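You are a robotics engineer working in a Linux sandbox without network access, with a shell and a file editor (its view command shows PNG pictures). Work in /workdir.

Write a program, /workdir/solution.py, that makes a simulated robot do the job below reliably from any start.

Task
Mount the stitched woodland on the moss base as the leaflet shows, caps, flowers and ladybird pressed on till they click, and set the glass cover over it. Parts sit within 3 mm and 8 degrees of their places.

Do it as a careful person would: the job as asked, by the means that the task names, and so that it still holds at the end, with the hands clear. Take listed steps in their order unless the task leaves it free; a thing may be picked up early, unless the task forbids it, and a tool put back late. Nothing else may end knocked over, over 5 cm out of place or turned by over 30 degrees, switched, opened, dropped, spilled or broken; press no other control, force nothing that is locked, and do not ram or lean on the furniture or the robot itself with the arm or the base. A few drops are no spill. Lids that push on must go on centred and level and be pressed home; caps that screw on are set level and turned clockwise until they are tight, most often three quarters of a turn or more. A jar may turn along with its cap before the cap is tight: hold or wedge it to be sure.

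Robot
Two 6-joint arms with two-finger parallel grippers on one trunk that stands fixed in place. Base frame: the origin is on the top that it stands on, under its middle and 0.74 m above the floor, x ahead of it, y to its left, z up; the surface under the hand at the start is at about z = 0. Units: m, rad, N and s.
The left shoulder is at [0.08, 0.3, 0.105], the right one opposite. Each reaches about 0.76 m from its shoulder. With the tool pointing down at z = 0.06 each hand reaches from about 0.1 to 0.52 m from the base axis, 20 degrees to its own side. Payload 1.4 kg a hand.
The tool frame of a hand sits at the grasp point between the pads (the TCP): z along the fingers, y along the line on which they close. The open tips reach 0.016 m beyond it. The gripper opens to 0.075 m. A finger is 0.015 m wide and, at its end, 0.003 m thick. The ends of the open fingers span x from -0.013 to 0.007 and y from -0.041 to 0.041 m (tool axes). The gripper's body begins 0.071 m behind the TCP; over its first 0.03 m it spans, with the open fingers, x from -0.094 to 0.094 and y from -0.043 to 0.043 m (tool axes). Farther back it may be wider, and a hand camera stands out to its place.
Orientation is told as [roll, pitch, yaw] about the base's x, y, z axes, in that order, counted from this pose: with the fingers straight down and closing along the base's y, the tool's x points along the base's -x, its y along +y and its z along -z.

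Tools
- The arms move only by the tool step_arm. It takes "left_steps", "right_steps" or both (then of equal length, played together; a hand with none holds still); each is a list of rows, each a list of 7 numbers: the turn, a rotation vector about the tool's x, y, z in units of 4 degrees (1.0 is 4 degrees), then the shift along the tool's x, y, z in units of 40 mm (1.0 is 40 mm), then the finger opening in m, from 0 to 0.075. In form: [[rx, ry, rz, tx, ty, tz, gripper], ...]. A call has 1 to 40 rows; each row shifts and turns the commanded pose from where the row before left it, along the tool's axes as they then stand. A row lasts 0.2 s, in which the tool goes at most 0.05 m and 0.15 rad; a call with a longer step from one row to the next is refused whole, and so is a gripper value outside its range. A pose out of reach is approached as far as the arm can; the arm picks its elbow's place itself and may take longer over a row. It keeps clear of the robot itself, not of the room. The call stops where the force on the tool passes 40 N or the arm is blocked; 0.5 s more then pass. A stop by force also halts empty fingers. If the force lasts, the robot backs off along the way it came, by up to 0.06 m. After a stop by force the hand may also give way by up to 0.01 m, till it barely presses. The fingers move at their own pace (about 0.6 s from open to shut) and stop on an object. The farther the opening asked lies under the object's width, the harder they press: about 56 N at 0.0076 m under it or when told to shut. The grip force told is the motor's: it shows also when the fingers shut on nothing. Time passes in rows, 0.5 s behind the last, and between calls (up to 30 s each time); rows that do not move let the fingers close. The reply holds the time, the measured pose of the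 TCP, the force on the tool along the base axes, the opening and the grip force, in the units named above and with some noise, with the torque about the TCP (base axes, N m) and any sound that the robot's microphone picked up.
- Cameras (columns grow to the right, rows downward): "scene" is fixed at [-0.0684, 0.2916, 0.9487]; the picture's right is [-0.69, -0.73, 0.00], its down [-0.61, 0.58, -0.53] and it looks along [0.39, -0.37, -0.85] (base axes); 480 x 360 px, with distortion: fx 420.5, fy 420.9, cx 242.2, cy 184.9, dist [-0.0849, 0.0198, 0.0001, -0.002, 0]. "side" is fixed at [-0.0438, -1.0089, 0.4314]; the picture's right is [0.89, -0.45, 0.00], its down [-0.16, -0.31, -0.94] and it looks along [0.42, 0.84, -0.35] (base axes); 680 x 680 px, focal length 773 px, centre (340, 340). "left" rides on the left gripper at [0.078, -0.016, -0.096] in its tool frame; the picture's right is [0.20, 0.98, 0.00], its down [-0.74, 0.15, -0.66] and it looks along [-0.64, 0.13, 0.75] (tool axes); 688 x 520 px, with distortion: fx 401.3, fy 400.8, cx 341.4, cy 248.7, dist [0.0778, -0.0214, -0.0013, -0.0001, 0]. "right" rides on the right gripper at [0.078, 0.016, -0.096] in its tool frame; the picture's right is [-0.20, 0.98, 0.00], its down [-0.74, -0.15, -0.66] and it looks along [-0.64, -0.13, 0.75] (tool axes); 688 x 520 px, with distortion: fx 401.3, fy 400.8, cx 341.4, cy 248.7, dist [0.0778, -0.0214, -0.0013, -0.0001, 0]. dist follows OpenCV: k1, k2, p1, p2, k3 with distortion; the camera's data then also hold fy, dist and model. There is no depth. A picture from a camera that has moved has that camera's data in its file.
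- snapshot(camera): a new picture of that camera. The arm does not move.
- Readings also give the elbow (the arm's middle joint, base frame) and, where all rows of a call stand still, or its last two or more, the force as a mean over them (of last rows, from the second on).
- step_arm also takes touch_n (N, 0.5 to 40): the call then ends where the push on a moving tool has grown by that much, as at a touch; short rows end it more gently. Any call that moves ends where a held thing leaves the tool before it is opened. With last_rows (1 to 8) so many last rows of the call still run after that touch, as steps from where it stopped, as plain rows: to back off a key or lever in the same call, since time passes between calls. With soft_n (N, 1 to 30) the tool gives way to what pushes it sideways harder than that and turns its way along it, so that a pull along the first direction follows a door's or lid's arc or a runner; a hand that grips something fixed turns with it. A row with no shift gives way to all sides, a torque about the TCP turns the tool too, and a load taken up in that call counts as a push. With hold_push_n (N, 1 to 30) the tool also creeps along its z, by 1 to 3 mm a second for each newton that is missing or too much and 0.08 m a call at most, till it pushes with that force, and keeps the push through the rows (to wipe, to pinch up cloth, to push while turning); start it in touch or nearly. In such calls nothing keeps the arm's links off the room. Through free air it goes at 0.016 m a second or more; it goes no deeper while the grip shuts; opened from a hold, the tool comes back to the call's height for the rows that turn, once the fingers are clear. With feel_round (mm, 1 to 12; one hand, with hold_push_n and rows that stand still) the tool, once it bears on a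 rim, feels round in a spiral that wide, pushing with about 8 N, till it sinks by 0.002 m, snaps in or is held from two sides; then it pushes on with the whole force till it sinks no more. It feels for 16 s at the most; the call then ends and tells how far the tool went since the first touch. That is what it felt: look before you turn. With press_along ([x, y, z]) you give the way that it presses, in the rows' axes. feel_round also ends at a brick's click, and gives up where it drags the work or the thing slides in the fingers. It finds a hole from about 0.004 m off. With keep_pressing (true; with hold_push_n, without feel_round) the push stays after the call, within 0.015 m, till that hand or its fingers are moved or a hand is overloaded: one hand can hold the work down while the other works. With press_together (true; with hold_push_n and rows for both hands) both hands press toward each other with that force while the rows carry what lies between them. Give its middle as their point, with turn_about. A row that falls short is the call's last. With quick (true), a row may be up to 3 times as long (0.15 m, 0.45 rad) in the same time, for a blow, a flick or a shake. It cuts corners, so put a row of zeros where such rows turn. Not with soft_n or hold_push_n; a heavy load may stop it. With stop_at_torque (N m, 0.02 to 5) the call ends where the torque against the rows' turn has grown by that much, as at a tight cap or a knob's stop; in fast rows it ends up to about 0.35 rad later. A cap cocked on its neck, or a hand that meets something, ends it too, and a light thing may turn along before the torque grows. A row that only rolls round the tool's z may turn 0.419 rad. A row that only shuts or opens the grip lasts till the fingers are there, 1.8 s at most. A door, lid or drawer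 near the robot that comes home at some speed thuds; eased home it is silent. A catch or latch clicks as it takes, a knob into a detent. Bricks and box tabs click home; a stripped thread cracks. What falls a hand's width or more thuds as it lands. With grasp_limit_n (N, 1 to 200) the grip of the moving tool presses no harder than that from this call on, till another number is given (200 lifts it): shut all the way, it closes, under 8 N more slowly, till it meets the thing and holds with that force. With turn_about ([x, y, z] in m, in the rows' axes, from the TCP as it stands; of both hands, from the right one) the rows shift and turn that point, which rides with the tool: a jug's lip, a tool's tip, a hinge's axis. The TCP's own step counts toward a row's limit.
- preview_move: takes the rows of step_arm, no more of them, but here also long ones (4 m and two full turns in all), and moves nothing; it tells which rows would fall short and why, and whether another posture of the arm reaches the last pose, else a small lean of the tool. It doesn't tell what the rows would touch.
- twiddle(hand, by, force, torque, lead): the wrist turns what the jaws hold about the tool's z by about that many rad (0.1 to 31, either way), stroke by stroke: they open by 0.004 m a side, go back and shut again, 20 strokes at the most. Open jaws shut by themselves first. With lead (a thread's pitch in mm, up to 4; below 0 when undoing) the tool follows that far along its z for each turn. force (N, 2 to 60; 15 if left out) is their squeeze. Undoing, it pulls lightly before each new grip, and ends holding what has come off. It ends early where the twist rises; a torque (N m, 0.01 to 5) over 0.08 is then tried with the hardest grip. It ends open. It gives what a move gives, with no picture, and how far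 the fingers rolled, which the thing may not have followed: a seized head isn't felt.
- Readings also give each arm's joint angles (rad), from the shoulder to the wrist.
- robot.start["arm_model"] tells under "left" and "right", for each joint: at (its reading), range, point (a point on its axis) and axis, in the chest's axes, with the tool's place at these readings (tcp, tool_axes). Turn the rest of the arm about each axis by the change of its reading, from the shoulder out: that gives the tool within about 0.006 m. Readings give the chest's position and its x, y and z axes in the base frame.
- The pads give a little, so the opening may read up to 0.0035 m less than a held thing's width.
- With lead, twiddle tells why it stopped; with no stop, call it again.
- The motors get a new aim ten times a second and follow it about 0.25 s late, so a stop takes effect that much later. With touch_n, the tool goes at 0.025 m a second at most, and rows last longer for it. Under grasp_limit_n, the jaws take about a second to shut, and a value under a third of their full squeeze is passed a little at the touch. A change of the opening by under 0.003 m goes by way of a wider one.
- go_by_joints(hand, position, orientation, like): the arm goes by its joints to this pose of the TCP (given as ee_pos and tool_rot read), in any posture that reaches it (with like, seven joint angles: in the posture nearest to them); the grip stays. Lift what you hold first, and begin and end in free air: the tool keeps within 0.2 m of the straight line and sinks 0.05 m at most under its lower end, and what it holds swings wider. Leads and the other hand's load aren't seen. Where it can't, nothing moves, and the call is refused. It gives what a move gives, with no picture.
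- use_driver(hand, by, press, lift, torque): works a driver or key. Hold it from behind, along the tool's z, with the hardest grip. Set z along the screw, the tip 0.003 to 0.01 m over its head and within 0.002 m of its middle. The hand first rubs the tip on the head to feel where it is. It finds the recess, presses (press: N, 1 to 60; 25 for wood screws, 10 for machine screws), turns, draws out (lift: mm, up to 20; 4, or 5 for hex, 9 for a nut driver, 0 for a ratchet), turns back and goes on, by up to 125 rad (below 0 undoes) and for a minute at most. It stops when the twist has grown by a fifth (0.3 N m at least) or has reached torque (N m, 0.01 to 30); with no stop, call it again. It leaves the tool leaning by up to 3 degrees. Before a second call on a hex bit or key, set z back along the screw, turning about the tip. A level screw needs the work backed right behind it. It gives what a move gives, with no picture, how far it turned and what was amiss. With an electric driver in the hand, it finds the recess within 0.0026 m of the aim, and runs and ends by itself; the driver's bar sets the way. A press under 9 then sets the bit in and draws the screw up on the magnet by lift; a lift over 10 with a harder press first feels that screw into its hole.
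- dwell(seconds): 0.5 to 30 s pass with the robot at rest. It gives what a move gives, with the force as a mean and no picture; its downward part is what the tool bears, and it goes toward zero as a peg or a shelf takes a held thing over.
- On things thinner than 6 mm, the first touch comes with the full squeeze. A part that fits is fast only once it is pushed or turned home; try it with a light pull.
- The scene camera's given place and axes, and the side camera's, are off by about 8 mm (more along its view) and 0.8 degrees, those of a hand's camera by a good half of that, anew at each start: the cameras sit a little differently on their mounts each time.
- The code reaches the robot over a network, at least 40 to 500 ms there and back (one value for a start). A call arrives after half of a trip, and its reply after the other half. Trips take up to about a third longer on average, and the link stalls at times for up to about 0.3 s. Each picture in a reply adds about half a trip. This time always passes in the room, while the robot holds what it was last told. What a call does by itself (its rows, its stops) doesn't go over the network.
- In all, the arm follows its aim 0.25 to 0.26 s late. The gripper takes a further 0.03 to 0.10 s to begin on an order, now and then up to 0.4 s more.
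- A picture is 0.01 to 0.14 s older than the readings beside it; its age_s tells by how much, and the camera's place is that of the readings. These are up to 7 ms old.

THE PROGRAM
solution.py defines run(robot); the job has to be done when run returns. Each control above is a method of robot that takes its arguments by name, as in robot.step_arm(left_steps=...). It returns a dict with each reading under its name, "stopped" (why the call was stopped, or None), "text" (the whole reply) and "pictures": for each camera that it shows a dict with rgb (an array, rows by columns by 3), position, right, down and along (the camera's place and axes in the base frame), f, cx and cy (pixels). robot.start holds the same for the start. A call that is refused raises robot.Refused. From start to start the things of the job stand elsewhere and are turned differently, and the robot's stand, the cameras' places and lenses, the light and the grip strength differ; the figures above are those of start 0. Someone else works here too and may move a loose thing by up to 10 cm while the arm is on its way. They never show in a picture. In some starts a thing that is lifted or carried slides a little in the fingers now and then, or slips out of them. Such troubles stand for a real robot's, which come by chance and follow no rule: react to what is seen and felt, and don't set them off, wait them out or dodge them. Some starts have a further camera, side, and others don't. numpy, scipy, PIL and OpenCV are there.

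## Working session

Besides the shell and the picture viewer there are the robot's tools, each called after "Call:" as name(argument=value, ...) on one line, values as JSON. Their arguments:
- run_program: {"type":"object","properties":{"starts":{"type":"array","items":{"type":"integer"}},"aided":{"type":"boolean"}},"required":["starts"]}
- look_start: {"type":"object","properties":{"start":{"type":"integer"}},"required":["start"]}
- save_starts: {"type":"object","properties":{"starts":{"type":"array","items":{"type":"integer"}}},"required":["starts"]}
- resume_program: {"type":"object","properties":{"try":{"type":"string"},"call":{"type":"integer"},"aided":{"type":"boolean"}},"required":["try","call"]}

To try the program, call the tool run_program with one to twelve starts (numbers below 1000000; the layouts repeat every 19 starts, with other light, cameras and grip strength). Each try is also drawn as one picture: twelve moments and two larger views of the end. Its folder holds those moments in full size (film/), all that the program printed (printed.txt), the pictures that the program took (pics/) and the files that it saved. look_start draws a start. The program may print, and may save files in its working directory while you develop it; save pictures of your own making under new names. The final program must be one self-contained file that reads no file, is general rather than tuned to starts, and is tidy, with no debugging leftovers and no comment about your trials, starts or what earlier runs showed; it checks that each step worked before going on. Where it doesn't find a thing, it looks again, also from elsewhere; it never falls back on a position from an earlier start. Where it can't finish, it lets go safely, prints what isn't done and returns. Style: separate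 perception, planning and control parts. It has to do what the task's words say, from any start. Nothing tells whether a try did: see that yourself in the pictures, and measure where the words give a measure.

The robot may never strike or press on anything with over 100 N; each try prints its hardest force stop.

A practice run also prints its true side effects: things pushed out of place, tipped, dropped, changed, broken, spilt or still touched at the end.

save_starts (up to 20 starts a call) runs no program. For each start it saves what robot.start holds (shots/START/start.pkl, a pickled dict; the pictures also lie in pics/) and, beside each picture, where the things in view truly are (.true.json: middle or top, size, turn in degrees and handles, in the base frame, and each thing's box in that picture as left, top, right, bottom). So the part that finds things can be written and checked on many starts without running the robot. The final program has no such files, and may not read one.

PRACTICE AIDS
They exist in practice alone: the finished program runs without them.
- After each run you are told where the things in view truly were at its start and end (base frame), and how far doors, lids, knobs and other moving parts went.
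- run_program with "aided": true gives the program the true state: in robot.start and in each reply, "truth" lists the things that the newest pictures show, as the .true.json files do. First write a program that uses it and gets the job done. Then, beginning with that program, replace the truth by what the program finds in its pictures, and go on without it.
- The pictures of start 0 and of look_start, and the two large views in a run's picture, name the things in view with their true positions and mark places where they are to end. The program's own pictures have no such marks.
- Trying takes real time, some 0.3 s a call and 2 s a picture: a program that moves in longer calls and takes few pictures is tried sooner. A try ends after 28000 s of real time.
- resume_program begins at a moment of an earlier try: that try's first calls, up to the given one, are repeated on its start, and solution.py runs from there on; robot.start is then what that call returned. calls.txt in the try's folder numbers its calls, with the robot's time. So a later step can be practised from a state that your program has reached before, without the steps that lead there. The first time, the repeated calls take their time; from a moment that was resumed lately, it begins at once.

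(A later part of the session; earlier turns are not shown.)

```bash
cd /workdir && cat src/70_arm.py src/75_watching.py
```

```text
# =============================================================================================
# Control: moving the arms
# =============================================================================================

class Arm:
    """Moves one arm and keeps its Hand in the scene up to date.

    The joints are soft and have friction: each trails its aim by a dead band, and presses in
    proportion to how far the aim lies beyond that.
    """

    TRAIL_FORTH = np.array([4.2, 16, 10, 9, 11, 10]) * MM
    TRAIL_BACK = np.array([-4.5, -21, -17, -10, -11, -10]) * MM
    JERK = np.array([1.2, 4, 4, 2, 2.5]) * MM                        # the least a joint can move
    GEAR_PLAY = np.array([0.48, 0.05, 0.035, 0.045, 0.07, 0.13])     # as shares of the trail
    STIFFNESS = np.array([80, 80, 80, 10, 10, 10])                   # N m per rad

    def __init__(self, robot, hand):
        self.robot, self.hand, self.name, self.side = robot, hand, hand.name, hand.side
        self.aim = self.motors = self.read_motors(robot.start)
        self.fingers = float(np.clip(robot.start[f"{self.name}_width"], 0, FULL_OPENING))
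        self.aim_known = False
        self.note(robot.start)

    def read_motors(self, reply):
        roll, pitch, yaw = reply[f"{self.name}_tool_rot"]
        return backward(self.side, shift(reply[f"{self.name}_ee_pos"])
                        @ turn_z(yaw) @ turn_y(pitch) @ turn_x(roll) @ TOOL_DOWN)

    def note(self, reply):
        self.reply = reply
        self.motors = self.read_motors(reply)
        if reply.get("stopped"):
            self.aim, self.aim_known = self.motors, False
        self.hand.q = self.motors - self.GEAR_PLAY * self.trail
        self.hand.opening = reply[f"{self.name}_width"]

    @property
    def trail(self):
        return np.clip(self.aim - self.motors, 1.5 * self.TRAIL_BACK, 1.5 * self.TRAIL_FORTH)

    def steps(self, aims):
        """The turn and the shift of the tool from each aim to the next."""
        tools = forward(self.side, aims)
        return np.array([np.r_[turn_vector(step), step[:3, 3]]
                         for step in inverse(tools[:-1]) @ tools[1:]])

    def lengths(self, aims):
        steps = self.steps(aims)
        return np.maximum(norm(steps[:, :3], axis=1) / 3, norm(steps[:, 3:], axis=1))

    def send(self, aims, **options):
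        """Plays joint aims, one a row.  Raises Trouble if the robot stops or falls short."""
        aims = np.vstack([self.aim, *aims])
        aims = np.vstack([np.linspace(a, b, 2 + int(length / 0.045))[1:]
                          for a, b, length in zip(aims, aims[1:], self.lengths(aims))])
        for first in range(0, len(aims), 40):
            some = np.vstack([self.aim, aims[first:first + 40]])
            rows = self.steps(some) / np.repeat([4 * DEG, 0.04], 3)
            options[f"{self.name}_steps"] = [[*row, self.fingers] for row in rows.tolist()]
            reply = self.robot.step_arm(**options)
            self.aim = some[-1]
            self.note(reply)
            if reply.get("stopped"):
                raise Trouble(reply["stopped"])
            if f"{self.name} hand out of reach" in reply["text"]:
                self.aim, self.aim_known = self.motors, False
                raise Trouble(f"the {self.name} hand fell short of its aim")

    def fix_aim(self):
        """Gives the arm an absolute aim where it stands, as rows only ever change the aim."""
        q, side = np.clip(self.motors, JOINT_LOW + 0.02, JOINT_HIGH - 0.02), self.side
        tool = forward(side, q)
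        r = tool @ TOOL_DOWN
        angles = [np.arctan2(r[2, 1], r[2, 2]), -np.arcsin(r[2, 0]), np.arctan2(r[1, 0], r[0, 0])]
        like = [-side * q[0], q[1], 0, q[2], q[3], side * q[4] + np.pi / 2, -side * q[5]]
        with suppress(self.robot.Refused):
            reply = self.robot.go_by_joints(hand=self.name, position=tool[:3, 3].tolist(),
                                            orientation=list(map(float, angles)),
                                            like=list(map(float, like)))
            self.aim, self.aim_known = q, True
            self.note(reply)

    def ramp(self, start, end, pace):
        """Joint aims from start to end, eased, no row being longer than the pace (m)."""
        count = 2 + int(12 * self.lengths(np.linspace(start, end, 13)).max() / pace)
        speeds = np.r_[1, [2] * (count - 2), 1, 0.3]
        return list(start + (end - start) * (np.cumsum(speeds) / speeds.sum())[:, None])

    def ahead(self, move):
        """How far the aim must lead each joint for it to make the move."""
        lead = np.where(move > 0, self.TRAIL_FORTH, self.TRAIL_BACK)
        return np.where(abs(move) > 1.5 * MM, lead, 0.7 * self.trail)

    def follow(self, corners):
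        """Goes by way of the joint angles, and comes to rest at the last."""
        corners = [self.aim, *corners]
        corners[-1] = corners[-1] + 0.7 * self.ahead(corners[-1] - corners[-2])
        pace = 0.04 if self.hand.load is None else 0.028
        self.send([aim for a, b in zip(corners, corners[1:]) for aim in self.ramp(a, b, pace)]
                  + 3 * corners[-1:])

    def glide(self, *tools, pace=6 * MM, force=(0, 0, 0)):
        """Moves the tool straight to each pose; at the last it may push with the force (N)."""
        poses = [self.hand.tool]
        for tool in tools:
            start = poses[-1]
            swing, way = turn_vector(inverse(start) @ tool), tool[:3, 3] - start[:3, 3]
            count = 2 + int(max(norm(way), norm(swing) / 6) / pace)
            poses += [shift(way * share) @ start @ turn(swing * share)
                      for share in np.linspace(0, 1, count + 1)[1:]]
        path = self.hand.kinematics.motors(np.array(poses))
        if np.isnan(path).any() or joint_room(path[-1]) < 0.015:
            raise Trouble(f"out of the {self.name} hand's reach")
        lead = self.ahead(np.diff(path, axis=0) * count)
        aims = [self.motors + 0.8 * lead[0], *(path[1:] + lead * (1 + self.GEAR_PLAY))]
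        push = jacobian(self.side, path[-1], 0.011 * Z).T @ force / self.STIFFNESS
        rising = np.linspace(0, 1, 2 + int(norm(force) / 5))[1:, None]
        self.send([*aims, *(aims[-1] + push * rising)])

    def settle(self, tool, point, tolerance):
        """Trims the arm until a point that rides with the tool is where the pose puts it.

        The height counts less, and each try uses the few joints that promise the best result.
        """
        weights = np.array([1, 1, 0.45])
        for _ in range(7):
            miss = weights * (apply(tool, point) - apply(self.hand.tool, point))
            if norm(miss) < tolerance:
                return
            slopes, choices = weights[:, None] * jacobian(self.side, self.hand.q, point), []
            for used in itertools.product((0, 1), repeat=5):
                some = slopes[:, :5] * used
                move = np.linalg.solve(some.T @ some + 0.04 ** 2 * np.eye(5), some.T @ miss)
                left = np.r_[miss - some @ move, 0.04 * move, norm(some, axis=0) * self.JERK]
                choices.append((norm(left), np.r_[move, 0]))
            move = min(choices[1:], key=lambda choice: choice[0])[1]
            lead = np.where(move > 0, np.maximum(self.trail, 0.8 * self.TRAIL_FORTH),
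                            np.minimum(self.trail, 0.8 * self.TRAIL_BACK))
            taut = np.where(move == 0, self.motors + 0.9 * self.trail, self.motors + lead)
            self.send([taut, taut + move / 2, taut + move, taut + move])

    def relax(self):
        """Takes the tension out of the arm, so that it stays put when it lets go."""
        self.send(np.linspace(self.aim, self.motors, 4)[1:])

    def set_fingers(self, opening):
        opening = float(np.clip(opening, 0, FULL_OPENING))
        if opening != self.fingers:
            self.fingers = opening
            self.send([self.aim])

    def look(self):
        picture = self.robot.snapshot(camera=self.name)["pictures"][self.name]
        view = View(self.name, picture, self.hand.opening, self.hand.balance)
        self.motors = view.q
        self.hand.q = view.q = view.q - self.GEAR_PLAY * self.trail
        view.pose = self.hand.tool @ self.hand.kinematics.mount
        return view


class Arms:
    """Both arms, which make way for each other."""

    def __init__(self, robot, scene, rng):
        self.scene, self.rng = scene, rng
        self.of = {hand: Arm(robot, hand) for hand in scene.hands.values()}

    def __iter__(self):
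        return iter(self.of.values())

    def other(self, arm):
        return self.of[self.scene.other(arm.hand)]

    def travel(self, arm, goal, ignore=()):
        """Goes to the joint angles by a free way."""
        space = Space(self.scene, arm.hand, ignore)
        if not arm.aim_known and space.clearance(arm.hand.q[None])[0] > 5 * MM:
            arm.fix_aim()
        arm.follow(plan_path(space, goal, self.rng))

    def park(self, arm, swivel=0.8):
        self.travel(arm, np.array([swivel * arm.side, -0.3, 1.35, 1.3, 0, 0]))

    def go(self, arm, goal, ignore=()):
        """Travels, first sending the other arm aside if it is in the way."""
        other, balls = self.other(arm), arm.hand.balls(goal)
        for swivel in (0.8, 1.5):
            if ball_gaps(balls, other.hand.balls(other.hand.q)).min() > 2 * TRAVEL_GAP:
                with suppress(NoWay):
                    return self.travel(arm, goal, ignore)
            self.park(other, swivel)
        return self.travel(arm, goal, ignore)

    def aim_camera(self, arm, targets, liking, distances, ignore=()):
        """Brings the camera to where it sees the target points; False if it cannot."""
        space = Space(self.scene, arm.hand)
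        for q in itertools.islice(plan_looks(space, targets, liking, self.rng, distances, ignore), 3):
            with suppress(NoWay):
                self.travel(arm, q)
                return True
        return False


# =============================================================================================
# Control: looking for things with the hands' cameras
# =============================================================================================

# Postures of the left arm, high over everything, in which its camera covers the table.
SURVEY = np.array([(swivel, *rest) for swivels, rest in (
    ((0.75, 1.5), (-0.12, 1.44, 1.45, 0, 0)),
    ((1.35, 0.6, -0.15, -0.9), (0.03, 1.28, 1.45, -0.7, -1.65)),
    ((0, -0.75), (-0.12, 1.44, 1.45, 0, 0)),
    ((-1.3, -0.55, 0.2, 0.95), (-0.08, 1.45, 1.42, 0.85, 1.7))) for swivel in swivels])


def liking_for(elevation, others):
    """Rates lines of sight: short, near the elevation, and across the other ones."""
    def liking(lines):
        alike = abs(unit(lines) @ unit(np.reshape(others, (-1, 3))).T) ** 3
        return (-4 * norm(lines, axis=1) - 1.5 * abs(np.arcsin(unit(lines)[:, 2]) - elevation)
                - alike.max(1, initial=0) - 0.2 * alike.sum(1))
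    return liking


class Watcher:
    """Keeps the scene true to what the cameras see."""

    def __init__(self, scene, arms):
        self.scene, self.arms = scene, arms
        self.moss = None

    def survey(self):
        """Calibrates the arms and finds everything."""
        scene, views, tips = self.scene, [], []
        scene.set_clutter(unknown_clutter())
        for arm in self.arms:
            arm.follow([arm.aim - [0, 0.5, 0.05, 0, 0, 0]])
            tips.append(arm.look())
            self.arms.park(arm)
            tips.append(arm.look())
        for arm in self.arms:
            arm.set_fingers(0)
            own = list(self.sweep(arm))
            arm.hand.balance = colour_balance([view.rgb for view in own])
            for view in own:
                view.balance = arm.hand.balance
            views += own
        self.calibrate(views, tips)
        scene.holder = find_holder(views)
        scene.set_clutter(map_clutter(views))
        self.seek(scene.parts, views)
        scene.set_clutter(map_clutter(views))

    def sweep(self, arm):
        for q in SURVEY * [arm.side, 1, 1, 1, arm.side, arm.side]:
            self.arms.go(arm, q)
            yield arm.look()

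    def calibrate(self, views, tips):
        """Looks at the empty base from many sides and fits the errors of both arms."""
        near = guess_place(views, BASE, BASE_HEIGHT, BASE_RADIUS)
        if near is None:
            raise Trouble("the moss base is not in sight")
        calibration = Calibration()
        for view in views:
            calibration.add(view, near)
        for arm in self.arms:
            arm.set_fingers(FULL_OPENING)
            lines = []
            while len(lines) < (6 if calibration.sightings(arm.name) >= 5 else 12) and \
                    self.arms.aim_camera(arm, near[None], liking_for(0.9, lines), (0.2, 0.6)):
                views.append(arm.look())
                tips.append(views[-1])
                calibration.add(views[-1], near)
                lines.append(views[-1].eye - near)
            arm.set_fingers(0)
            self.arms.park(arm)
        if not all(map(calibration.sightings, SIDES)):
            raise Trouble("the sockets of the moss base are not in sight")
        calibration.finish(tips)
        self.scene.base, self.moss = calibration.base, learn_moss(calibration)
        for arm in self.arms:
            arm.hand.kinematics = calibration.arms[arm.name]
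        for view in views:
            view.shed()

    def look_at(self, point, views, distances=(0.2, 0.6)):
        """A new view of the point, from another side than the views; None if there is none."""
        lines = [view.eye - point for view in views if view.material_at(view.project(point)) != ROBOT]
        for arm in sorted(self.arms, key=lambda arm: norm(point - swivel_point(arm.side))):
            if arm.hand.load is None and self.arms.aim_camera(arm, point[None] + 0.02 * Z,
                                                              liking_for(1.0, lines), distances):
                return arm.look()
        return None

    def seek(self, parts, views, near=None, patience=14):
        """Looks about until the parts are found and seen from sides that differ enough."""
        scene, tried = self.scene, []
        scene.sought = parts
        while True:
            for part in parts:
                part.pose = None
            hints = find_parts(scene, parts, views) if views else []
            parts = [part for part in parts
                     if part.pose is None or not is_well_seen(part, views)]
            if not parts or len(tried) >= patience:
                break
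            hints += [part.middle for part in parts if part.pose is not None]
            for _ in range(1 if hints else 2):
                tried.append(next_place(scene, views, hints, tried, near))
                view = self.look_at(tried[-1], views)
                views += [view.shed()] if view else []
        scene.sought = []

    def anchored(self, arm):
        """A view whose pose is corrected by the moss, and whether that could be done."""
        view = arm.look()
        view.pose = arm.hand.drift @ view.pose
        pose = match_moss(view, self.scene.base, self.moss)
        if pose is not None:
            view.pose, view.doubt = pose, 0.3
            arm.hand.drift = pose @ inverse(arm.hand.tool @ arm.hand.kinematics.mount)
        else:
            view.doubt = 4.0
        return view, pose is not None

    def post_observer(self, arm, part):
        """Brings the other arm's camera to where it sees the seat across this arm's line of sight."""
        seat, observer = self.scene.seat(part), self.arms.other(arm)
        targets = seat[:3, 3] + np.outer([0.014, 0.024, 0.036], Z)
        own = apply(arm.hand.tool, arm.hand.kinematics.mount[:3, 3]) - seat[:3, 3]
        observer.set_fingers(0)
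        observer.hand.drift = np.eye(4)
        self.arms.aim_camera(observer, targets, liking_for(0.55, own), (0.16, 0.55),
                             [part, self.scene.bearer(part)])

    def both_views(self, arm):
        """Anchored views of the base from the arm and from the observer."""
        views, anchored = zip(self.anchored(arm), self.anchored(self.arms.other(arm)))
        if not any(anchored):
            raise BaseMoved("the moss base is not where it was")
        return views

    def measure_load(self, arm, views):
        """Refits how the part lies in the hand."""
        hand, part = arm.hand, arm.hand.load
        tool = hand.drift @ hand.tool
        part.pose, score = fit_held(part.shape, views, tool, hand.hold)
        hand.hold = inverse(tool) @ part.pose
        return score
```

```bash
cd /workdir && cat src/80_skills.py src/90_job.py devrun.py traces.py rl.py tt.py build.py sub.py
```

```text
# =============================================================================================
# Control: handling the parts
# =============================================================================================

PADS = 0.011 * Z                     # where the fingers hold a part, in the tool's frame


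class Handler:
    """Picks parts up, passes them on and puts them down or in their seats."""

    def __init__(self, scene, arms, watcher, rng):
        self.scene, self.arms, self.watcher, self.rng = scene, arms, watcher, rng

    def close_on(self, arm, part, grip, tool):
        """Moves in from the waiting pose, shuts the fingers and checks what they hold."""
        hand = arm.hand
        arm.glide(tool @ shift(0.7 * approach_of(part.shape)), tool)
        arm.settle(tool, PADS, 1.3 * MM)
        arm.set_fingers(0)
        if not -4.2 * MM < hand.opening - grip.width < 5 * MM:
            arm.set_fingers(grip.width + 0.012)
            arm.glide(tool @ shift(approach_of(part.shape)))
            raise Lost(f"the {arm.name} hand did not get hold of the {part.name}")
        x, _, z = apply(inverse(hand.tool) @ tool, PADS) - PADS
        deeper = apply(inverse(tool) @ part.pose, part.shape.middle)[2] \
            - apply(inverse(grip.pose), part.shape.middle)[2]
        hand.load, hand.grip, hand.hold = part, grip, shift([x, 0, z + deeper]) @ inverse(grip.pose)

    def let_go(self, arm, opening):
        """Opens the fingers and draws them back from the part."""
        hand, part = arm.hand, arm.hand.load
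        arm.relax()
        arm.set_fingers(opening)
        part.pose, hand.load = hand.drift @ hand.tool @ hand.hold, None
        arm.glide(hand.tool @ shift(approach_of(part.shape)))

    def pick(self, arm, part, route):
        hand, shape = arm.hand, part.shape
        hand.drift = np.eye(4)
        arm.set_fingers(route.pick.opening)
        self.arms.go(arm, hand.kinematics.motors(route.pick.tool @ shift(approach_of(shape))))
        view = arm.look()
        seen = fit_pose(shape, [view], part.pose, NEARLY_KNOWN)
        if agreement(shape, [view], seen) < 0.35:
            raise Lost(f"the {part.name} is not where it was")
        move, part.pose = shift(apply(seen - part.pose, apply(inverse(part.pose) @ route.pick.tool, PADS))), seen
        self.close_on(arm, part, route.grip, move @ route.pick.tool)
        arm.glide(shift(lift_of(shape)) @ hand.tool, pace=0.012 if shape.kind == "cover" else 6 * MM)
        self.watcher.measure_load(arm, [arm.look()])

    def carry_over(self, arm, pose):
        """Carries the load to just over the pose; returns how it is to be left there."""
        hand, part = arm.hand, arm.hand.load
        reach, = plan_reaches(self.scene, hand, part, pose, [replace(hand.grip, pose=inverse(hand.hold))])
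        if reach.tool is None:
            raise Trouble(f"no room for the {arm.name} hand to put the {part.name} down")
        self.arms.go(arm, hand.kinematics.motors(shift(lift_of(part.shape)) @ reach.tool))
        return reach

    def set_down(self, arm, spot):
        part = arm.hand.load
        reach = self.carry_over(arm, spot)
        arm.glide(shift(4 * MM * Z) @ reach.tool, pace=8 * MM)
        arm.glide(shift(-3 * MM * Z) @ reach.tool, pace=3 * MM)
        self.let_go(arm, reach.opening)
        view = arm.look()
        part.pose = fit_pose(part.shape, [view], spot, NEARLY_KNOWN)
        if agreement(part.shape, [view], part.pose) < 0.35:
            raise Lost(f"the {part.name} did not stay as it was put down")

    def hand_over(self, giver, grips):
        taker, part = self.arms.other(giver), giver.hand.load
        for grip in grips:
            meeting = plan_meeting(self.scene, giver.hand, giver.hand.hold @ grip.pose, self.rng)
            if meeting is not None:
                break
        else:
            raise Trouble(f"the hands cannot meet at the {part.name}")
        giver.hand.drift = taker.hand.drift = np.eye(4)
        self.arms.go(giver, meeting)
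        taker.set_fingers(grip.width + 0.016)
        self.watcher.measure_load(giver, [giver.look()])
        self.arms.travel(taker, taker.hand.kinematics.motors(part.pose @ grip.pose @ shift(-0.035 * Z)))
        part.pose = fit_pose(part.shape, [taker.look()], part.pose, NEARLY_KNOWN)
        self.close_on(taker, part, grip, part.pose @ grip.pose)
        self.let_go(giver, giver.hand.opening + 9 * MM)
        self.watcher.measure_load(taker, [taker.look()])

    def tool_for(self, arm, height):
        """The tool pose that puts the load upright at the height over its seat."""
        hand, part = arm.hand, arm.hand.load
        goal = nearest_alike(part.shape, self.scene.seat(part), hand.drift @ hand.tool @ hand.hold)
        return inverse(hand.drift) @ goal @ shift(Z * height) @ inverse(hand.hold)

    def offset(self, arm):
        """Where the load's foot is in the frame of its seat."""
        hand = arm.hand
        return (inverse(self.scene.seat(hand.load)) @ hand.drift @ hand.tool @ hand.hold)[:3, 3]

    def measure(self, arm):
        views, bearer = self.watcher.both_views(arm), self.scene.bearer(arm.hand.load)
        if bearer:
            bearer.pose = fit_pose(bearer.shape, views, bearer.pose, SEATED, reaches=(3, 2))
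        self.watcher.measure_load(arm, views)

    def mount(self, arm):
        hand, part = arm.hand, arm.hand.load
        entry = entry_of(part.shape)
        reach = self.carry_over(arm, self.scene.seat(part))
        self.watcher.post_observer(arm, part)
        self.measure(arm)
        for _ in range(4):
            arm.glide(self.tool_for(arm, entry + 4 * MM))
            self.measure(arm)
            arm.settle(self.tool_for(arm, entry + 2.5 * MM), hand.hold[:3, 3], 0.7 * MM)
            arm.glide(self.tool_for(arm, entry - 7 * MM), pace=3 * MM)
            if self.offset(arm)[2] < entry - 3 * MM:
                arm.glide(self.tool_for(arm, 0), pace=3 * MM, force=-15 * Z)
            self.measure(arm)
            if norm(self.offset(arm)) < 2 * MM:
                break
        else:
            arm.glide(self.tool_for(arm, lift_of(part.shape)[2]))
            raise Trouble(f"the {part.name} did not go home")
        self.let_go(arm, reach.opening)
        self.check_seated(part, self.watcher.both_views(arm))

    def check_seated(self, part, views):
        part.pose = fit_pose(part.shape, views, part.pose, NEARLY_KNOWN)
        seat = nearest_alike(part.shape, self.scene.seat(part), part.pose)
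        part.mounted = (agreement(part.shape, views, part.pose) > 0.3
                        and norm(part.middle - apply(seat, part.shape.middle)) < 3 * MM
                        and norm(turn_vector(inverse(seat) @ part.pose)) < 8 * DEG)
        if not part.mounted:
            raise Lost(f"the {part.name} does not sit in its place")


# =============================================================================================
# The job
# =============================================================================================

class Job:
    MOST_FAILURES = 6

    def __init__(self, robot):
        self.scene, self.rng = Scene(), np.random.default_rng(0)
        self.arms = Arms(robot, self.scene, self.rng)
        self.watcher = Watcher(self.scene, self.arms)
        self.handler = Handler(self.scene, self.arms, self.watcher, self.rng)

    def follow(self, part, route):
        """Does the next stage of the route."""
        arm = self.arms.of[route.hand]
        if route.pick:
            self.handler.pick(arm, part, route)
        elif route.takers:
            self.handler.hand_over(arm, route.takers)
        elif route.spot is not None:
            self.handler.set_down(arm, route.spot)
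        else:
            self.handler.mount(arm)

    def clear_way(self, part):
        """Puts aside a loose part that keeps the hands from this one."""
        loose = sorted((other for other in self.scene.resting()
                        if other is not part and not other.mounted),
                       key=lambda other: ball_gaps(placed(other.pose, other.shape.balls),
                                                   np.r_[part.middle, 0][None]).min())[:4]
        for blockers in [[other] for other in loose] + [loose[:2], loose]:
            if RoutePlanner(self.scene, part, self.rng, blockers).plan().hand:
                for blocker in blockers:
                    route = RoutePlanner(self.scene, blocker, self.rng).plan_aside(part.middle)
                    if route.hand:
                        self.follow(blocker, route)
                        return self.follow(blocker, replace(route, pick=None))
        raise Trouble(f"no hand can bring the {part.name} to its place")

    def recover(self, part, trouble):
        for arm in self.arms:
            hand = arm.hand
            if hand.load and hand.opening < max(hand.grip.width - 0.012, 0.5 * MM):
                hand.load = None
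                trouble = Lost()
        if isinstance(trouble, Lost) and part in self.scene.resting():
            self.watcher.seek([part], [], part.middle)

    def mount(self, part):
        while not part.mounted and part.pose is not None and part.failures < self.MOST_FAILURES:
            try:
                route = RoutePlanner(self.scene, part, self.rng).plan()
                if route.hand:
                    self.follow(part, route)
                else:
                    self.clear_way(part)
            except Trouble as trouble:
                print(f"Trying again: {trouble}.")
                part.failures += 1
                self.recover(part, trouble)


def run(robot):
    job = Job(robot)
    try:
        job.watcher.survey()
        for part in job.scene.parts:
            job.mount(part)
    except Trouble as trouble:
        print(f"Giving up: {trouble}.")
    for arm in job.arms:
        with suppress(Trouble):
            job.arms.park(arm)
    missing = [part.name for part in job.scene.parts if not part.mounted]
    print(f"Not done: {', '.join(missing)}." if missing else "The woodland is mounted and covered.")


"""tracing wrapper round sol.py for practice runs"""
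from dev0 import *
import sol,copy,functools,traceback
ST=dict(n=0,clock=0.,depth=0,job=None,truth=None,views=[],calls=[],f=None,tag='',save=True,robot=None)
def tr(*a):
    if ST['f'] is None: ST['f']=open('trace.txt','a',buffering=1)
    print('%4d %6.1f %5.0f'%(ST['n'],ST['clock'],time.process_time()),' '*ST['depth'],*a,file=ST['f'])
def mm(v): return np.round(np.asarray(v)/MM,1)
def ps(T): return '%s r%s'%(mm(T[:3,3]),np.round(turn_vector(T)/DEG,1))
class Rob:
    def __init__(s,robot): s.robot=robot;s.Refused=robot.Refused;s.start=robot.start;ST['truth']=robot.start.get('truth');ST['robot']=s
    def __getattr__(s,k):
        def f(**a):
            ST['n']+=1
            try: r=getattr(s.robot,k)(**a)
            except s.Refused as e: tr('REFUSED',k,str(e)[:200]);raise
            if r.get('truth'): ST['truth']=r['truth']
            ST['clock']=r.get('clock',ST['clock'])
            if k!='snapshot':
                ST['calls'].append((ST['n'],k,a,{x:y for x,y in r.items() if x not in('pictures','truth')}))
                extra=[l for l in r['text'].splitlines() if not re.match(r'(left|right)_|clock|chest',l)]
                if r.get('stopped') or any(re.search('sound|hear|click|thud|reach|left the|slid',l) for l in extra): tr('!!',k,r.get('stopped'),' | '.join(extra)[:300])
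            return r
        return f
def traced(cls,name,show=lambda *a,**k:'',after=None):
    old=getattr(cls,name)
    @functools.wraps(old)
    def f(*a,**k):
        tr('>',name,show(*a,**k));ST['depth']+=1;tag=ST['tag'];ST['tag']=tag+'/'+name
        try:
            r=old(*a,**k)
            if after: tr('=',after(r,*a,**k))
            return r
        except Exception as e: tr('X',name,type(e).__name__,e);raise
        finally: ST['depth']-=1;ST['tag']=tag
    setattr(cls,name,f)
def noted(cls,name,after):
    old=getattr(cls,name)
    @functools.wraps(old)
    def f(*a,**k):
        r=old(*a,**k);tr(name,after(r,*a,**k));return r
    setattr(cls,name,f)
def state(S):
    return dict(base=S.base,holder=S.holder,poses={p.name:None if p.pose is None else p.pose.copy() for p in S.parts},mounted=[p.name for p in S.parts if p.mounted],
        hands={n:dict(q=h.q,opening=h.opening,load=h.load and h.load.name,hold=h.hold,drift=h.drift,errors=h.kinematics.errors,balance=h.balance) for n,h in S.hands.items()})
_look=Arm.look
def look(s):
    v=_look(s);k=v.k=len(ST['views']);c=copy.copy(v);c.rgb=None
    if ST['save']: os.makedirs('v',exist_ok=True);cv2.imwrite('v/%03d.png'%k,v.rgb[...,::-1],[cv2.IMWRITE_PNG_COMPRESSION,1])
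    ST['views'].append(dict(v=c,tag=ST['tag'],n=ST['n'],truth=ST['truth'],state=state(ST['job'].scene)));tr('look',s.name,'#%d'%k)
    with open('views.pkl','ab') as f: pickle.dump(ST['views'][-1],f)
    return v
Arm.look=look
def rs(r): return 'cost %.1f %s %s %s%s%s'%(r.cost,r.hand and r.hand.name,r.grip and gs(r.grip),'pick ' if r.pick else '','spot ' if r.spot is not None else '','takers' if r.takers else '')
def gs(g): return '%d/%d/%d'%(g.width/MM,apply(g.pose,Z*.011)[2]/MM+.5,np.round(np.arctan2(g.pose[2,0],-g.pose[2,2])/DEG))
def frc(a): return 'F%s w%.1f'%(np.array(a.reply[a.name+'_contact_force']),a.hand.opening/MM)
exec(open('/workdir/traces.py').read())
def cache_name(): return '/workdir/cache/%d.pkl'%startno()
def save_cache(job):
    S=job.scene;os.makedirs('/workdir/cache',exist_ok=True)
    pickle.dump(dict(state(S),clutter=S.clutter.astype('f2'),moss=job.watcher.moss),open(cache_name(),'wb'))
def restore(S,d):
    S.base,S.holder=d['base'],d['holder']
    if 'clutter' in d: S.clutter=d['clutter'].astype('f4')
    for p in S.parts: p.pose=d['poses'][p.name];p.mounted=p.name in d['mounted']
    for n,h in S.hands.items(): h.kinematics=Kinematics(h.side,d['hands'][n]['errors']);h.balance=d['hands'][n]['balance']
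_init=Job.__init__
def init(s,robot): _init(s,robot);ST['job']=s
Job.__init__=init
_survey=Watcher.survey
def survey(s):
    if ST.get('cached') and os.path.exists(cache_name()):
        d=pickle.load(open(cache_name(),'rb'));s.scene.set_clutter(unknown_clutter())
        for arm in s.arms: arm.follow([arm.aim-[0,.5,.05,0,0,0]]);s.arms.park(arm)
        restore(s.scene,d);s.moss=d['moss']
    else: _survey(s);save_cache(ST['job'])
    tr('missing',[p.name for p in s.scene.parts if p.pose is None])
Watcher.survey=survey
def wrap_run(robot,f=None,**o):
    ST.update(o)
    try: (f or sol.run)(Rob(robot))
    except Exception: tr(traceback.format_exc());print(traceback.format_exc()[-400:])
    finally: pickle.dump(dict(calls=ST['calls'],state=state(ST['job'].scene)),open('end.pkl','wb'));print('cpu %.0f views %d'%(time.process_time(),len(ST['views'])))
for m in('survey','calibrate','post_observer'): traced(Watcher,m)
traced(Watcher,'seek',lambda s,parts,*a,**k:[p.name for p in parts][:3],lambda r,s,parts,*a,**k:[(p.name,None if p.pose is None else ps(p.pose)) for p in parts][:3])
noted(Watcher,'anchored',lambda r,s,a:'%s %s drift@base %s'%(a.name,r[1],ps(inverse(s.scene.base)@a.hand.drift@s.scene.base)))
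noted(Watcher,'measure_load',lambda r,s,a,v:'%s %.2f hold-grip %s'%(a.name,r,ps(shift(-PADS)@a.hand.hold@a.hand.grip.pose@shift(PADS))))
traced(Handler,'pick',lambda s,a,p,r:(a.name,p.name,ps(p.pose)))
traced(Handler,'mount',lambda s,a:(a.name,a.hand.load.name))
traced(Handler,'close_on',lambda s,a,p,g,*x:(a.name,p.name,gs(g)),lambda r,s,a,*x:frc(a))
for m in('let_go','set_down','hand_over','carry_over'): traced(Handler,m,lambda s,a,*x:a.name)
noted(Handler,'measure',lambda r,s,a:'offset %s tilt %.1f'%(mm(s.offset(a)),angle_between(a.hand.load.pose[:3,2],Z)/DEG))
traced(Handler,'check_seated',after=lambda r,s,p,v:ps(inverse(nearest_alike(p.shape,s.scene.seat(p),p.pose))@p.pose))
noted(Arm,'glide',lambda r,a,*t,**k:'%s miss %s %s %s'%(a.name,mm(apply(a.hand.tool,PADS)-apply(t[-1],PADS)),frc(a),k.get('force','')))
noted(Arm,'settle',lambda r,a,t,p,*x:'%s miss %s'%(a.name,mm(apply(a.hand.tool,p)-apply(t,p))))
noted(Arms,'travel',lambda r,s,a,g,*x:'%s %s miss %s'%(a.name,np.round(g,2),mm(a.hand.tool[:3,3]-a.hand.kinematics.tool(g)[:3,3])))
noted(RoutePlanner,'plan',lambda r,s:s.part.name+' '+rs(r))
noted(RoutePlanner,'plan_aside',lambda r,s,*a:s.part.name+' '+rs(r))
traced(Job,'clear_way');traced(Job,'recover',lambda s,p,t:str(t))
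"""loading traced runs"""
from dev0 import *
import glob
def rdir(r,s): return glob.glob('/workdir/runs/%03d_start%d'%(r,s))[0]
def views(d):
    L=[];f=open(d+'/views.pkl','rb')
    while True:
        try: L.append(pickle.load(f))
        except Exception: break
    for k,l in enumerate(L): l['v'].file=d+'/v/%03d.png'%k
    return L
def rgb(v): v.rgb=cv2.imread(v.file)[...,::-1].copy();return v
def scene_of(d):
    S=Scene();S.base,S.holder=d['base'],d['holder']
    if 'clutter' in d: S.clutter=d['clutter'].astype('f4')
    for p in S.parts: p.pose=d['poses'][p.name];p.mounted=p.name in d['mounted']
    for n,h in S.hands.items():
        e=d['hands'][n];h.kinematics=Kinematics(h.side,e['errors']);h.balance,h.q,h.opening,h.hold,h.drift=e['balance'],e['q'],e['opening'],e['hold'],e['drift'];h.load=e['load'] and S.part(e['load'])
    return S
def mm(v): return np.round(np.asarray(v)/MM,1)
def ps(T): return '%s r%s'%(mm(T[:3,3]),np.round(turn_vector(T)/DEG,1))
"""trace lines between two views, with the truth of the load relative to its seat"""
from rl import *
def true_of(T,part,near):
    c=[t for t in T or [] if abs(t['size'][2]-part.shape.height)<.0009 and norm(np.array(t['centre'])-near)<.05]
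    return min(c,key=lambda t:norm(np.array(t['centre'])-near)) if c else None
def true_base(T):
    for b in T or []:
        if b['name']=='moss base': return shift([*b['centre'][:2],.034])@turn_z((b['yaw']-.4)*DEG)
if __name__=='__main__':
  r,s,a,b=map(int,sys.argv[1:5]);d=rdir(r,s);L=views(d);on=False;K={p.name:p for p in make_kit()};t=None
  for line in open(d+'/trace.txt'):
    m=re.search(r'look \w+ #(\d+)',line)
    if m:
        k=int(m.group(1));on=a<=k<b;l=L[k];st=l['state'];ld=st['hands'][l['v'].hand]['load']
        if on and ld:
            p=K[ld];t=true_of(l['truth'],p,l['v'].eye+.14*l['v'].rays([[340,150]])[0]);B=true_base(l['truth'])
        continue
    if on and 'anchored' not in line and 'travel' not in line:
        x=''
        if 'measure offset' in line and t and B is not None:
            S=scene_of(st);x=' TRUE mid %s tilt %d'%(mm(apply(inverse(S.seat(S.part(p.name)))@S.base@inverse(B),np.array(t['centre']))-p.shape.middle).round(),t['tilt'])
        print(line[:5]+line[18:150].strip()+x)
import glob,sys
s=''.join(open(f).read() for f in sorted(glob.glob('/workdir/src/*.py')))
open('/workdir/sol.py','w').write(s)
if 'final' in sys.argv: open('/workdir/solution.py','w').write(s.rstrip()+'\n')
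def sub(f,*pairs):
    f=f if '/' in f else '/workdir/src/'+f;s=open(f).read()
    for p in pairs:
        assert p[0] in s,(f,p[0])
        if len(p)==2: s=s.replace(*p)
        else: a=s.index(p[0]);b=s.index(p[1],a) if p[1] else len(s);s=s[:a]+p[2]+s[b:]
    open(f,'w').write(s)
```

```bash
cd /workdir && cat nn/label.py nn/lab2.py nn/edge.py && ls -la nn && cat dev0.py
```

```text
import sys;sys.path.insert(0,'/workdir/nn')
from edge import *
BG,DARK,IGN=24,25,255
def hull(v,P,k=1):
    m=np.zeros((520,688),np.uint8);loc=(P-v.eye)@v.pose[:3,:3];z=loc[:,2]
    if (z<.02).any():
        a,b=loc[z>=.02],loc[z<.02]
        if not len(a): return m>0
        t=(a[:,None,2:]-.02)/(a[:,None,2:]-b[None,:,2:]);loc=np.vstack([a,(a[:,None]+(b[None]-a[:,None])*t).reshape(-1,3)])
    h=cv2.convexHull((loc[:,:2]/loc[:,2:]).astype(np.float32))[:,0];h=np.concatenate([np.linspace(a,b,8) for a,b in zip(h,np.roll(h,-1,0))])
    px=v.project(np.c_[h,np.ones(len(h))],np.eye(4));cv2.fillPoly(m,[np.rint(px).astype(np.int32)],1);return m>0
def er(m,k): return cv2.erode(m.astype(np.uint8),cv2.getStructuringElement(2,(2*k+1,)*2))>0
def di(m,k): return cv2.dilate(m.astype(np.uint8),cv2.getStructuringElement(2,(2*k+1,)*2))>0
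def box(x,y,z): return np.array(list(itertools.product(x,y,z)),float)
def cyl(c,r,z): return np.array([[c[0]+r*np.cos(a),c[1]+r*np.sin(a),h] for a in np.arange(32)*np.pi/16 for h in z])
def inside(px):
    h=cv2.convexHull(px.astype(np.float32))[:,0];lo=np.maximum(np.floor(h.min(0)),0).astype(int);hi=np.minimum(np.ceil(h.max(0))+1,[688,520]).astype(int)
    if (hi<=lo).any(): return np.zeros((0,2),int)
    g=np.stack(np.meshgrid(np.arange(lo[0],hi[0]),np.arange(lo[1],hi[1])),-1).reshape(-1,2);n=(np.roll(h,-1,0)-h)[:,::-1]*[1,-1]
    return g[(g@n.T<=(n*h).sum(1)).all(1)]
def ball_depth(v,balls,grow=.006):
    D=np.full((520,688),9,np.float32);d=norm(balls[:,:3]-v.eye,axis=1);z=(balls[:,:3]-v.eye)@v.pose[:3,2];px=v.project(balls[:,:3])
    for k in np.argsort(-(d-balls[:,3])):
        if z[k]>.35*d[k]: cv2.circle(D,tuple(np.rint(px[k]).astype(int)),int(400*(balls[k,3]+grow)*d[k]/z[k]**2),float(d[k]-balls[k,3]),-1)
    return D
def paint_parts(v,S,items):
    L=np.zeros((520,688),np.uint8);D=np.full((520,688),9,np.float32)
    for sh,pose in sorted(items,key=lambda i:-norm(apply(i[1],i[0].middle)-v.eye)+0*(i[0].kind=='cover')):
        if not v.contains(v.project(apply(pose,sh.corners)),-30).any(): continue
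        d=view_shift(v,sh,pose);eh=apply(inverse(pose),v.eye)[2];l=np.zeros_like(L);dd=np.full_like(D,9)
        if sh.kind=='cover':
            P=apply(pose,turn_z(np.arange(1500)*np.pi/750)[:,:3,0]*COVER_RADIUS+Z*RING_HEIGHT);px=v.project(P)+d;z=norm(P-v.eye,axis=1);big=np.zeros((1560,2064),np.uint8)
            for p,zz in zip(px[v.contains(px,-5)],z[v.contains(px,-5)]): cv2.circle(big,tuple(np.rint((3*p+1)*16).astype(int)),int(48*420*RING_THICKNESS/2/zz),int(min(zz*250,255)),-1,shift=4)
            m=big[1::3,1::3];l[m>0]=6;dd[m>0]=m[m>0]/250
        for m,c in sorted(sh.pieces,key=lambda p:-max(p[1][:,2].min()-eh,eh-p[1][:,2].max())):
            P=apply(pose,c)
            if m==7 and pose[2,2]>.9 and c[:,2].min()==0:
                g=S.ground_distance(pose[:3,3])
                if g<-.0105: continue
                P=apply(pose,np.maximum(c,[-1,-1,-g if g<-.004 else 0]))
            px=v.project(P)+d
            if m==0 or not v.contains(px,-400).all(): continue
            g=inside(px)
            if not len(g): continue
            z=norm(P-v.eye,axis=1);A=np.linalg.lstsq(np.c_[px,np.ones(len(px))],z,rcond=None)[0]
            l[g[:,1],g[:,0]]=m;dd[g[:,1],g[:,0]]=np.clip(g@A[:2]+A[2],z.min(),z.max())
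        yx=np.argwhere(l>0)
        if not len(yx): continue
        r=v.rays(yx[:,::-1]);back=np.arange(.004+(.6*np.ptp(sh.corners[:,0]) if sh.kind!='cover' else .004),.1,.008);Q=v.eye+r[:,None]*(dd[l>0][:,None]-back)[...,None]
        hid=((S.ground_distance(Q)<-.0005)&(Q[...,2]>0)).any(1);l[tuple(yx[hid].T)]=IGN
        k=(l>0)&(dd<D);L[k]=l[k];D[k]=dd[k]
    return L,D
_B={}
def ground(v,S,sy,prior,W=np.eye(4)):
    key=tuple(v.focal)+tuple(v.centre)
    if key not in _B: _B.clear();_B[key]=v.bearings(np.stack(np.meshgrid(np.arange(688.),np.arange(520.)),-1)).reshape(520,688,3).astype(np.float32)
    pose=inverse(W)@v.pose;r=_B[key]@pose[:3,:3].T;p=pose[:3,3]+r*(-pose[2,3]/np.minimum(r[...,2:],-1e-3));x,y=p[...,0],p[...,1]-sy
    f=cv2.GaussianBlur(v.rgb,(0,0),.8).astype(np.float32)+4;rg,gb=np.log(f[...,0]/f[...,1]),np.log(f[...,1]/f[...,2])
    c=S.base[:3,3];base=hull(v,cyl(c,.106,[0,.014]))|hull(v,cyl(c,.089,[0,.034]));hold=hull(v,apply(S.holder,box([-.113,.113],[-.135,.135],[0,.018])))&~base
    wood=(abs(rg-.2)<.11)&(abs(gb-.3)<.15)&(f[...,0]>55);open_=(x>-.07)&(x<.72)&(y<.17)&(y>-.8)&~di(base|hold,4)
    return dict(x=x,y=y,f=f,rg=rg,gb=gb,base=base,hold=hold,wood=wood,open=open_)
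import sys;sys.path.insert(0,'/workdir/nn')
from label import *
import lib0
CC=pickle.load(open('CC.pkl','rb'));O=pickle.load(open('nn/poses2.pkl','rb'));R=np.memmap('nn/real1.u8',np.uint8,'r').reshape(-1,520,688,4);k=0;out=open('nn/real2b.u8','wb');show=[];cnt=0
fixed=np.array([[.06,s*.3,z,.045] for s in(1,-1) for z in(.03,.07,.11,.15)]+[[-.32*max(z-.06,0),0,z,.042] for z in np.arange(.02,.5,.03)])
for run,C in CC.items():
    n=int(run.split('start')[1]);o=O[run];V=[v for v in C.views if v.opening<.004];rep={l['file']:l['r'] for l in lib0.load(run)}
    if run in('runs/006_start0','runs/006_start1'): V+=[l['v'] for l in pickle.load(open('runs/011_start%d/log.pkl'%n,'rb'))[:30 if n==0 else 39]]
    if len(o['poses'])<17: k+=len(V);continue
    S=Scene();S.base=C.base;S.holder=o['W']@shift([.337,o['sy']-.035,0]);items=[(S.part(a).shape,p) for a,p in o['poses'].items()]
    for h in SIDES:
        U=[v for v in V if v.hand==h];bal=colour_balance([R[k+i,...,:3] for i,v in enumerate(U) if hasattr(v,'file')]);print(n,h,(np.array([180,153,117])/bal).round(),end=' ');oh=S.other(S.hands[h]);oh.kinematics=C.arms[oh.name]
        for v in U:
            old=np.array(R[k,...,3]);v.rgb=np.clip(R[k,...,:3]*bal+.5,0,255).astype(np.uint8);k+=1;v.size=np.array([688,520]);v.segments=(np.where(old[None,::2,::2]==4,4,0).astype(np.uint8),None)
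            r=rep.get(getattr(v,'file',''));q=np.array([.7*oh.side,-.3,1.35,1.3,0,0])
            if r: a,b,c=r[oh.name+'_tool_rot'];q=backward(oh.side,shift(r[oh.name+'_ee_pos'])@turn_z(c)@turn_y(b)@turn_x(a)@TOOL_DOWN)
            RD=ball_depth(v,np.vstack([oh.balls(q),fixed,placed(C.arms[h].frames(v.q)[0],LINK_BALLS[0])]))
            g=ground(v,S,o['sy'],old,o['W']);P,D=paint_parts(v,S,items);L=old.copy();f=g['f'];loose=(old==IGN)|(old==BG);L[old==IGN]=BG
            zone=di((old==0)|(old==DARK),3);cov=o['poses']['cover'];glass=hull(v,apply(cov,S.part('cover').shape.corners))
            L[loose&g['open']&(er(g['wood'],1)&(~zone|(old==IGN))|(glass|(old==IGN))&(RD>8)&(f[...,0]>70)&(g['x']<.47)&(g['x']>.11))]=1
            L[loose&er(g['hold'],3)&(g['rg']>.22)]=2;L[loose&er(g['base'],3)&(RD>8)&~di(old==4,3)]=3
            dark=(f.max(-1)<75)&(abs(g['rg']-.08)<.14)&(abs(g['gb']-.06)<.14)
            L[er(dark,1)&(RD<9)&(old!=4)]=4;L[(RD<9)&(L==0)]=BG
            m=(P>0)&(old!=4);L[m]=P[m];L[m&(di(old==4,2)&(f.max(-1)<70))]=4;L[di(m,2)&(RD<cv2.erode(D,np.ones((5,5))))&(L!=4)]=IGN
            out.write(np.dstack([v.rgb,L]).tobytes());cnt+=1
            if cnt%45==7: show+=[v.rgb[...,::-1],PAL[L][...,::-1]]
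            v.rgb=v.F=None
    print()
print(cnt);mont(show[:24],'v/a.png',6,.42)
"""classical edge fit, for labelling"""
import sys;sys.path.insert(0,'/workdir')
from ov import *
import sol
def feat(v):
    if getattr(v,'F',None) is None:
        rgb=v.rgb if v.rgb is not None and v.rgb.size else cv2.imread(v.file)[...,::-1]
        v.F=cv2.GaussianBlur(np.log(rgb.astype(np.float32)+120)@np.float32([[.6,4,0],[.6,-4,4],[.6,0,-4]]),(0,0),.7)
    return v.F
def profile(v,shape,pose,reach):
    sol.RING_THICKNESS=.003;P,px,n,m=outline(v,shape,pose);sol.RING_THICKNESS=RING_THICKNESS;k=v.contains(px,reach+1)&(v.material_at(px+3*n)!=ROBOT)&(v.material_at(px-2*n)!=ROBOT);P,px,n,m=P[k],px[k],n[k],m[k]
    st=np.arange(-round(reach*2)-1,round(reach*2)+2)/2
    if not len(P): return P,n,st[1:-1],np.zeros((0,len(st)-2))
    f=sample(feat(v),px[:,None]+n[:,None]*st[:,None]);g=norm(f[:,2:]-f[:,:-2],axis=-1)
    if shape.kind=='cover': g=np.where((m==6)[:,None],np.maximum((f[:,2:]-f[:,:-2])@[.7,0,-.7],0),g*.5)
    return P,n,st[1:-1],g
def grad_edges(v,shape,pose,reach):
    P,n,st,g=profile(v,shape,pose,reach)
    if not len(P): return P,n,np.zeros(0)
    pk=np.zeros_like(g);pk[:,1:-1]=g[:,1:-1]*(g[:,1:-1]>=g[:,2:])*(g[:,1:-1]>=g[:,:-2]);k=np.clip((pk*np.exp(-(st/reach)**2)).argmax(1),1,len(st)-2);i=np.arange(len(k));a,b,c=g[i,k-1],g[i,k],g[i,k+1]
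    return P,n,np.where(pk[i,k]>.03,st[k]+.25*(a-c)/np.minimum(a-2*b+c,-1e-6),np.nan)
def gfit(*a,**k):
    old=sol.find_edges;sol.find_edges=grad_edges
    try: return sol.fit_pose(*a,**k)
    finally: sol.find_edges=old
def gscore(shape,V,pose):
    g=np.concatenate([profile(v,shape,pose,.5)[3].max(1) for v in V]);return np.minimum(g,.2).sum()/(len(g)+10)/.2
def view_shift(v,shape,pose,prior=.8):
    d=np.zeros(2);c=v.centre
    for reach in (3.5,2.5):
        v.centre=c+d;P,n,m=grad_edges(v,shape,pose,reach);v.centre=c;k=~np.isnan(m);A=np.c_[n[k],np.ones(k.sum())];m=m[k];x=np.zeros(3)
        for s in (2,1,.6):
            w=A.T/(1+((m-A@x)/s)**2)*.5;x=np.linalg.solve(w@A+np.diag([prior**-2,prior**-2,10]),w@m-np.r_[d,0]/prior**2)
        d=d+x[:2]
    return d
def truth_name(t):
    h=t['size'][2]*1000;n=t['name']
    return n
total 1808444
drwxr-xr-x  2 agent agent      4096 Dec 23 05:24 .
drwxr-xr-x 12 agent agent      4096 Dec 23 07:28 ..
-rw-r--r--  1 agent agent      2117 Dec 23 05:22 edge.py
-rw-r--r--  1 agent agent      7706 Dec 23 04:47 lab1.py
-rw-r--r--  1 agent agent      2654 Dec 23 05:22 lab2.py
-rw-r--r--  1 agent agent      4499 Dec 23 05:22 label.py
-rw-r--r--  1 agent agent       625 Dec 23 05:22 pack.py
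-rw-r--r--  1 agent agent  12452684 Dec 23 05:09 poses2.pkl
-rw-r--r--  1 agent agent      2341 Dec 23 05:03 poses2.py
-rw-r--r--  1 agent agent      2010 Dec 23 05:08 poses2b.py
-rw-r--r--  1 agent agent 957365760 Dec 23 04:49 real1.u8
-rw-r--r--  1 agent agent 779916800 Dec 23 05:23 real2.u8
-rw-r--r--  1 agent agent 100624721 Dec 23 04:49 sprites.pkl
-rw-r--r--  1 agent agent      7954 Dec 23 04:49 sprites.py
-rw-r--r--  1 agent agent      8515 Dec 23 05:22 train.py
-rw-r--r--  1 agent agent    378983 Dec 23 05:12 w1.pkl
-rw-r--r--  1 agent agent    378983 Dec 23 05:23 w2.pkl
-rw-r--r--  1 agent agent    640203 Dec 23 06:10 w3.pkl
import sys,os,re,pickle,time;sys.path.insert(0,'/workdir')
from sol import *
np.set_printoptions(precision=3,suppress=True,linewidth=200)
def one_thread():
    import ctypes
        d=ctypes.CDLL(l)
        for f in ('scipy_openblas_set_num_threads64_','scipy_openblas_set_num_threads','openblas_set_num_threads'):
            if hasattr(d,f): getattr(d,f)(1)
    cv2.setNumThreads(1)
one_thread()
def startno(): return int(re.search(r'start(\d+)',os.getcwd()).group(1))
def rule_clutter(sy,floor=0.):
    x=CLUTTER_CORNER[0]+np.arange(CLUTTER_CELLS[0])[:,None]*.01;y=CLUTTER_CORNER[1]+np.arange(CLUTTER_CELLS[1])[None]*.01
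    h=np.zeros(CLUTTER_CELLS[:2])+floor
    h=np.where((y<sy-.18)&(y>sy-.59),np.clip((x-.515)*1.45,floor,.26),h)
    h=np.where(((y>sy+.22)|(y<sy-.84))&(x>.13),.2,h)
    return np.where(x>.74,.45,h)
class Log:
    def __init__(s,robot): s.robot=robot;s.L=[];s.Refused=robot.Refused;s.start=robot.start;s.truth=robot.start.get('truth');s.n=0
    def __getattr__(s,k):
        def f(**a):
            s.n+=1;r=getattr(s.robot,k)(**a)
            if r.get('truth'): s.truth=r['truth']
            return r
        return f
    def add(s,v,tag,**k):
        import copy;v=copy.copy(v);v.rgb=None;s.L.append(dict(v=v,tag=tag,n=s.n,truth=s.truth,**k));pickle.dump(s.L,open('log.pkl','wb'))
def load(run):
    import glob
    L=pickle.load(open(run+'/log.pkl','rb'))
    F=sorted((f for f in glob.glob(run+'/pics/*.png') if '/000_' not in f),key=lambda f:int(f.split('/')[-1].split('_')[0]))
    for l,f in zip(L,F): l['file']=f;l['v'].rgb=cv2.imread(f)[...,::-1].copy()
    return L
```

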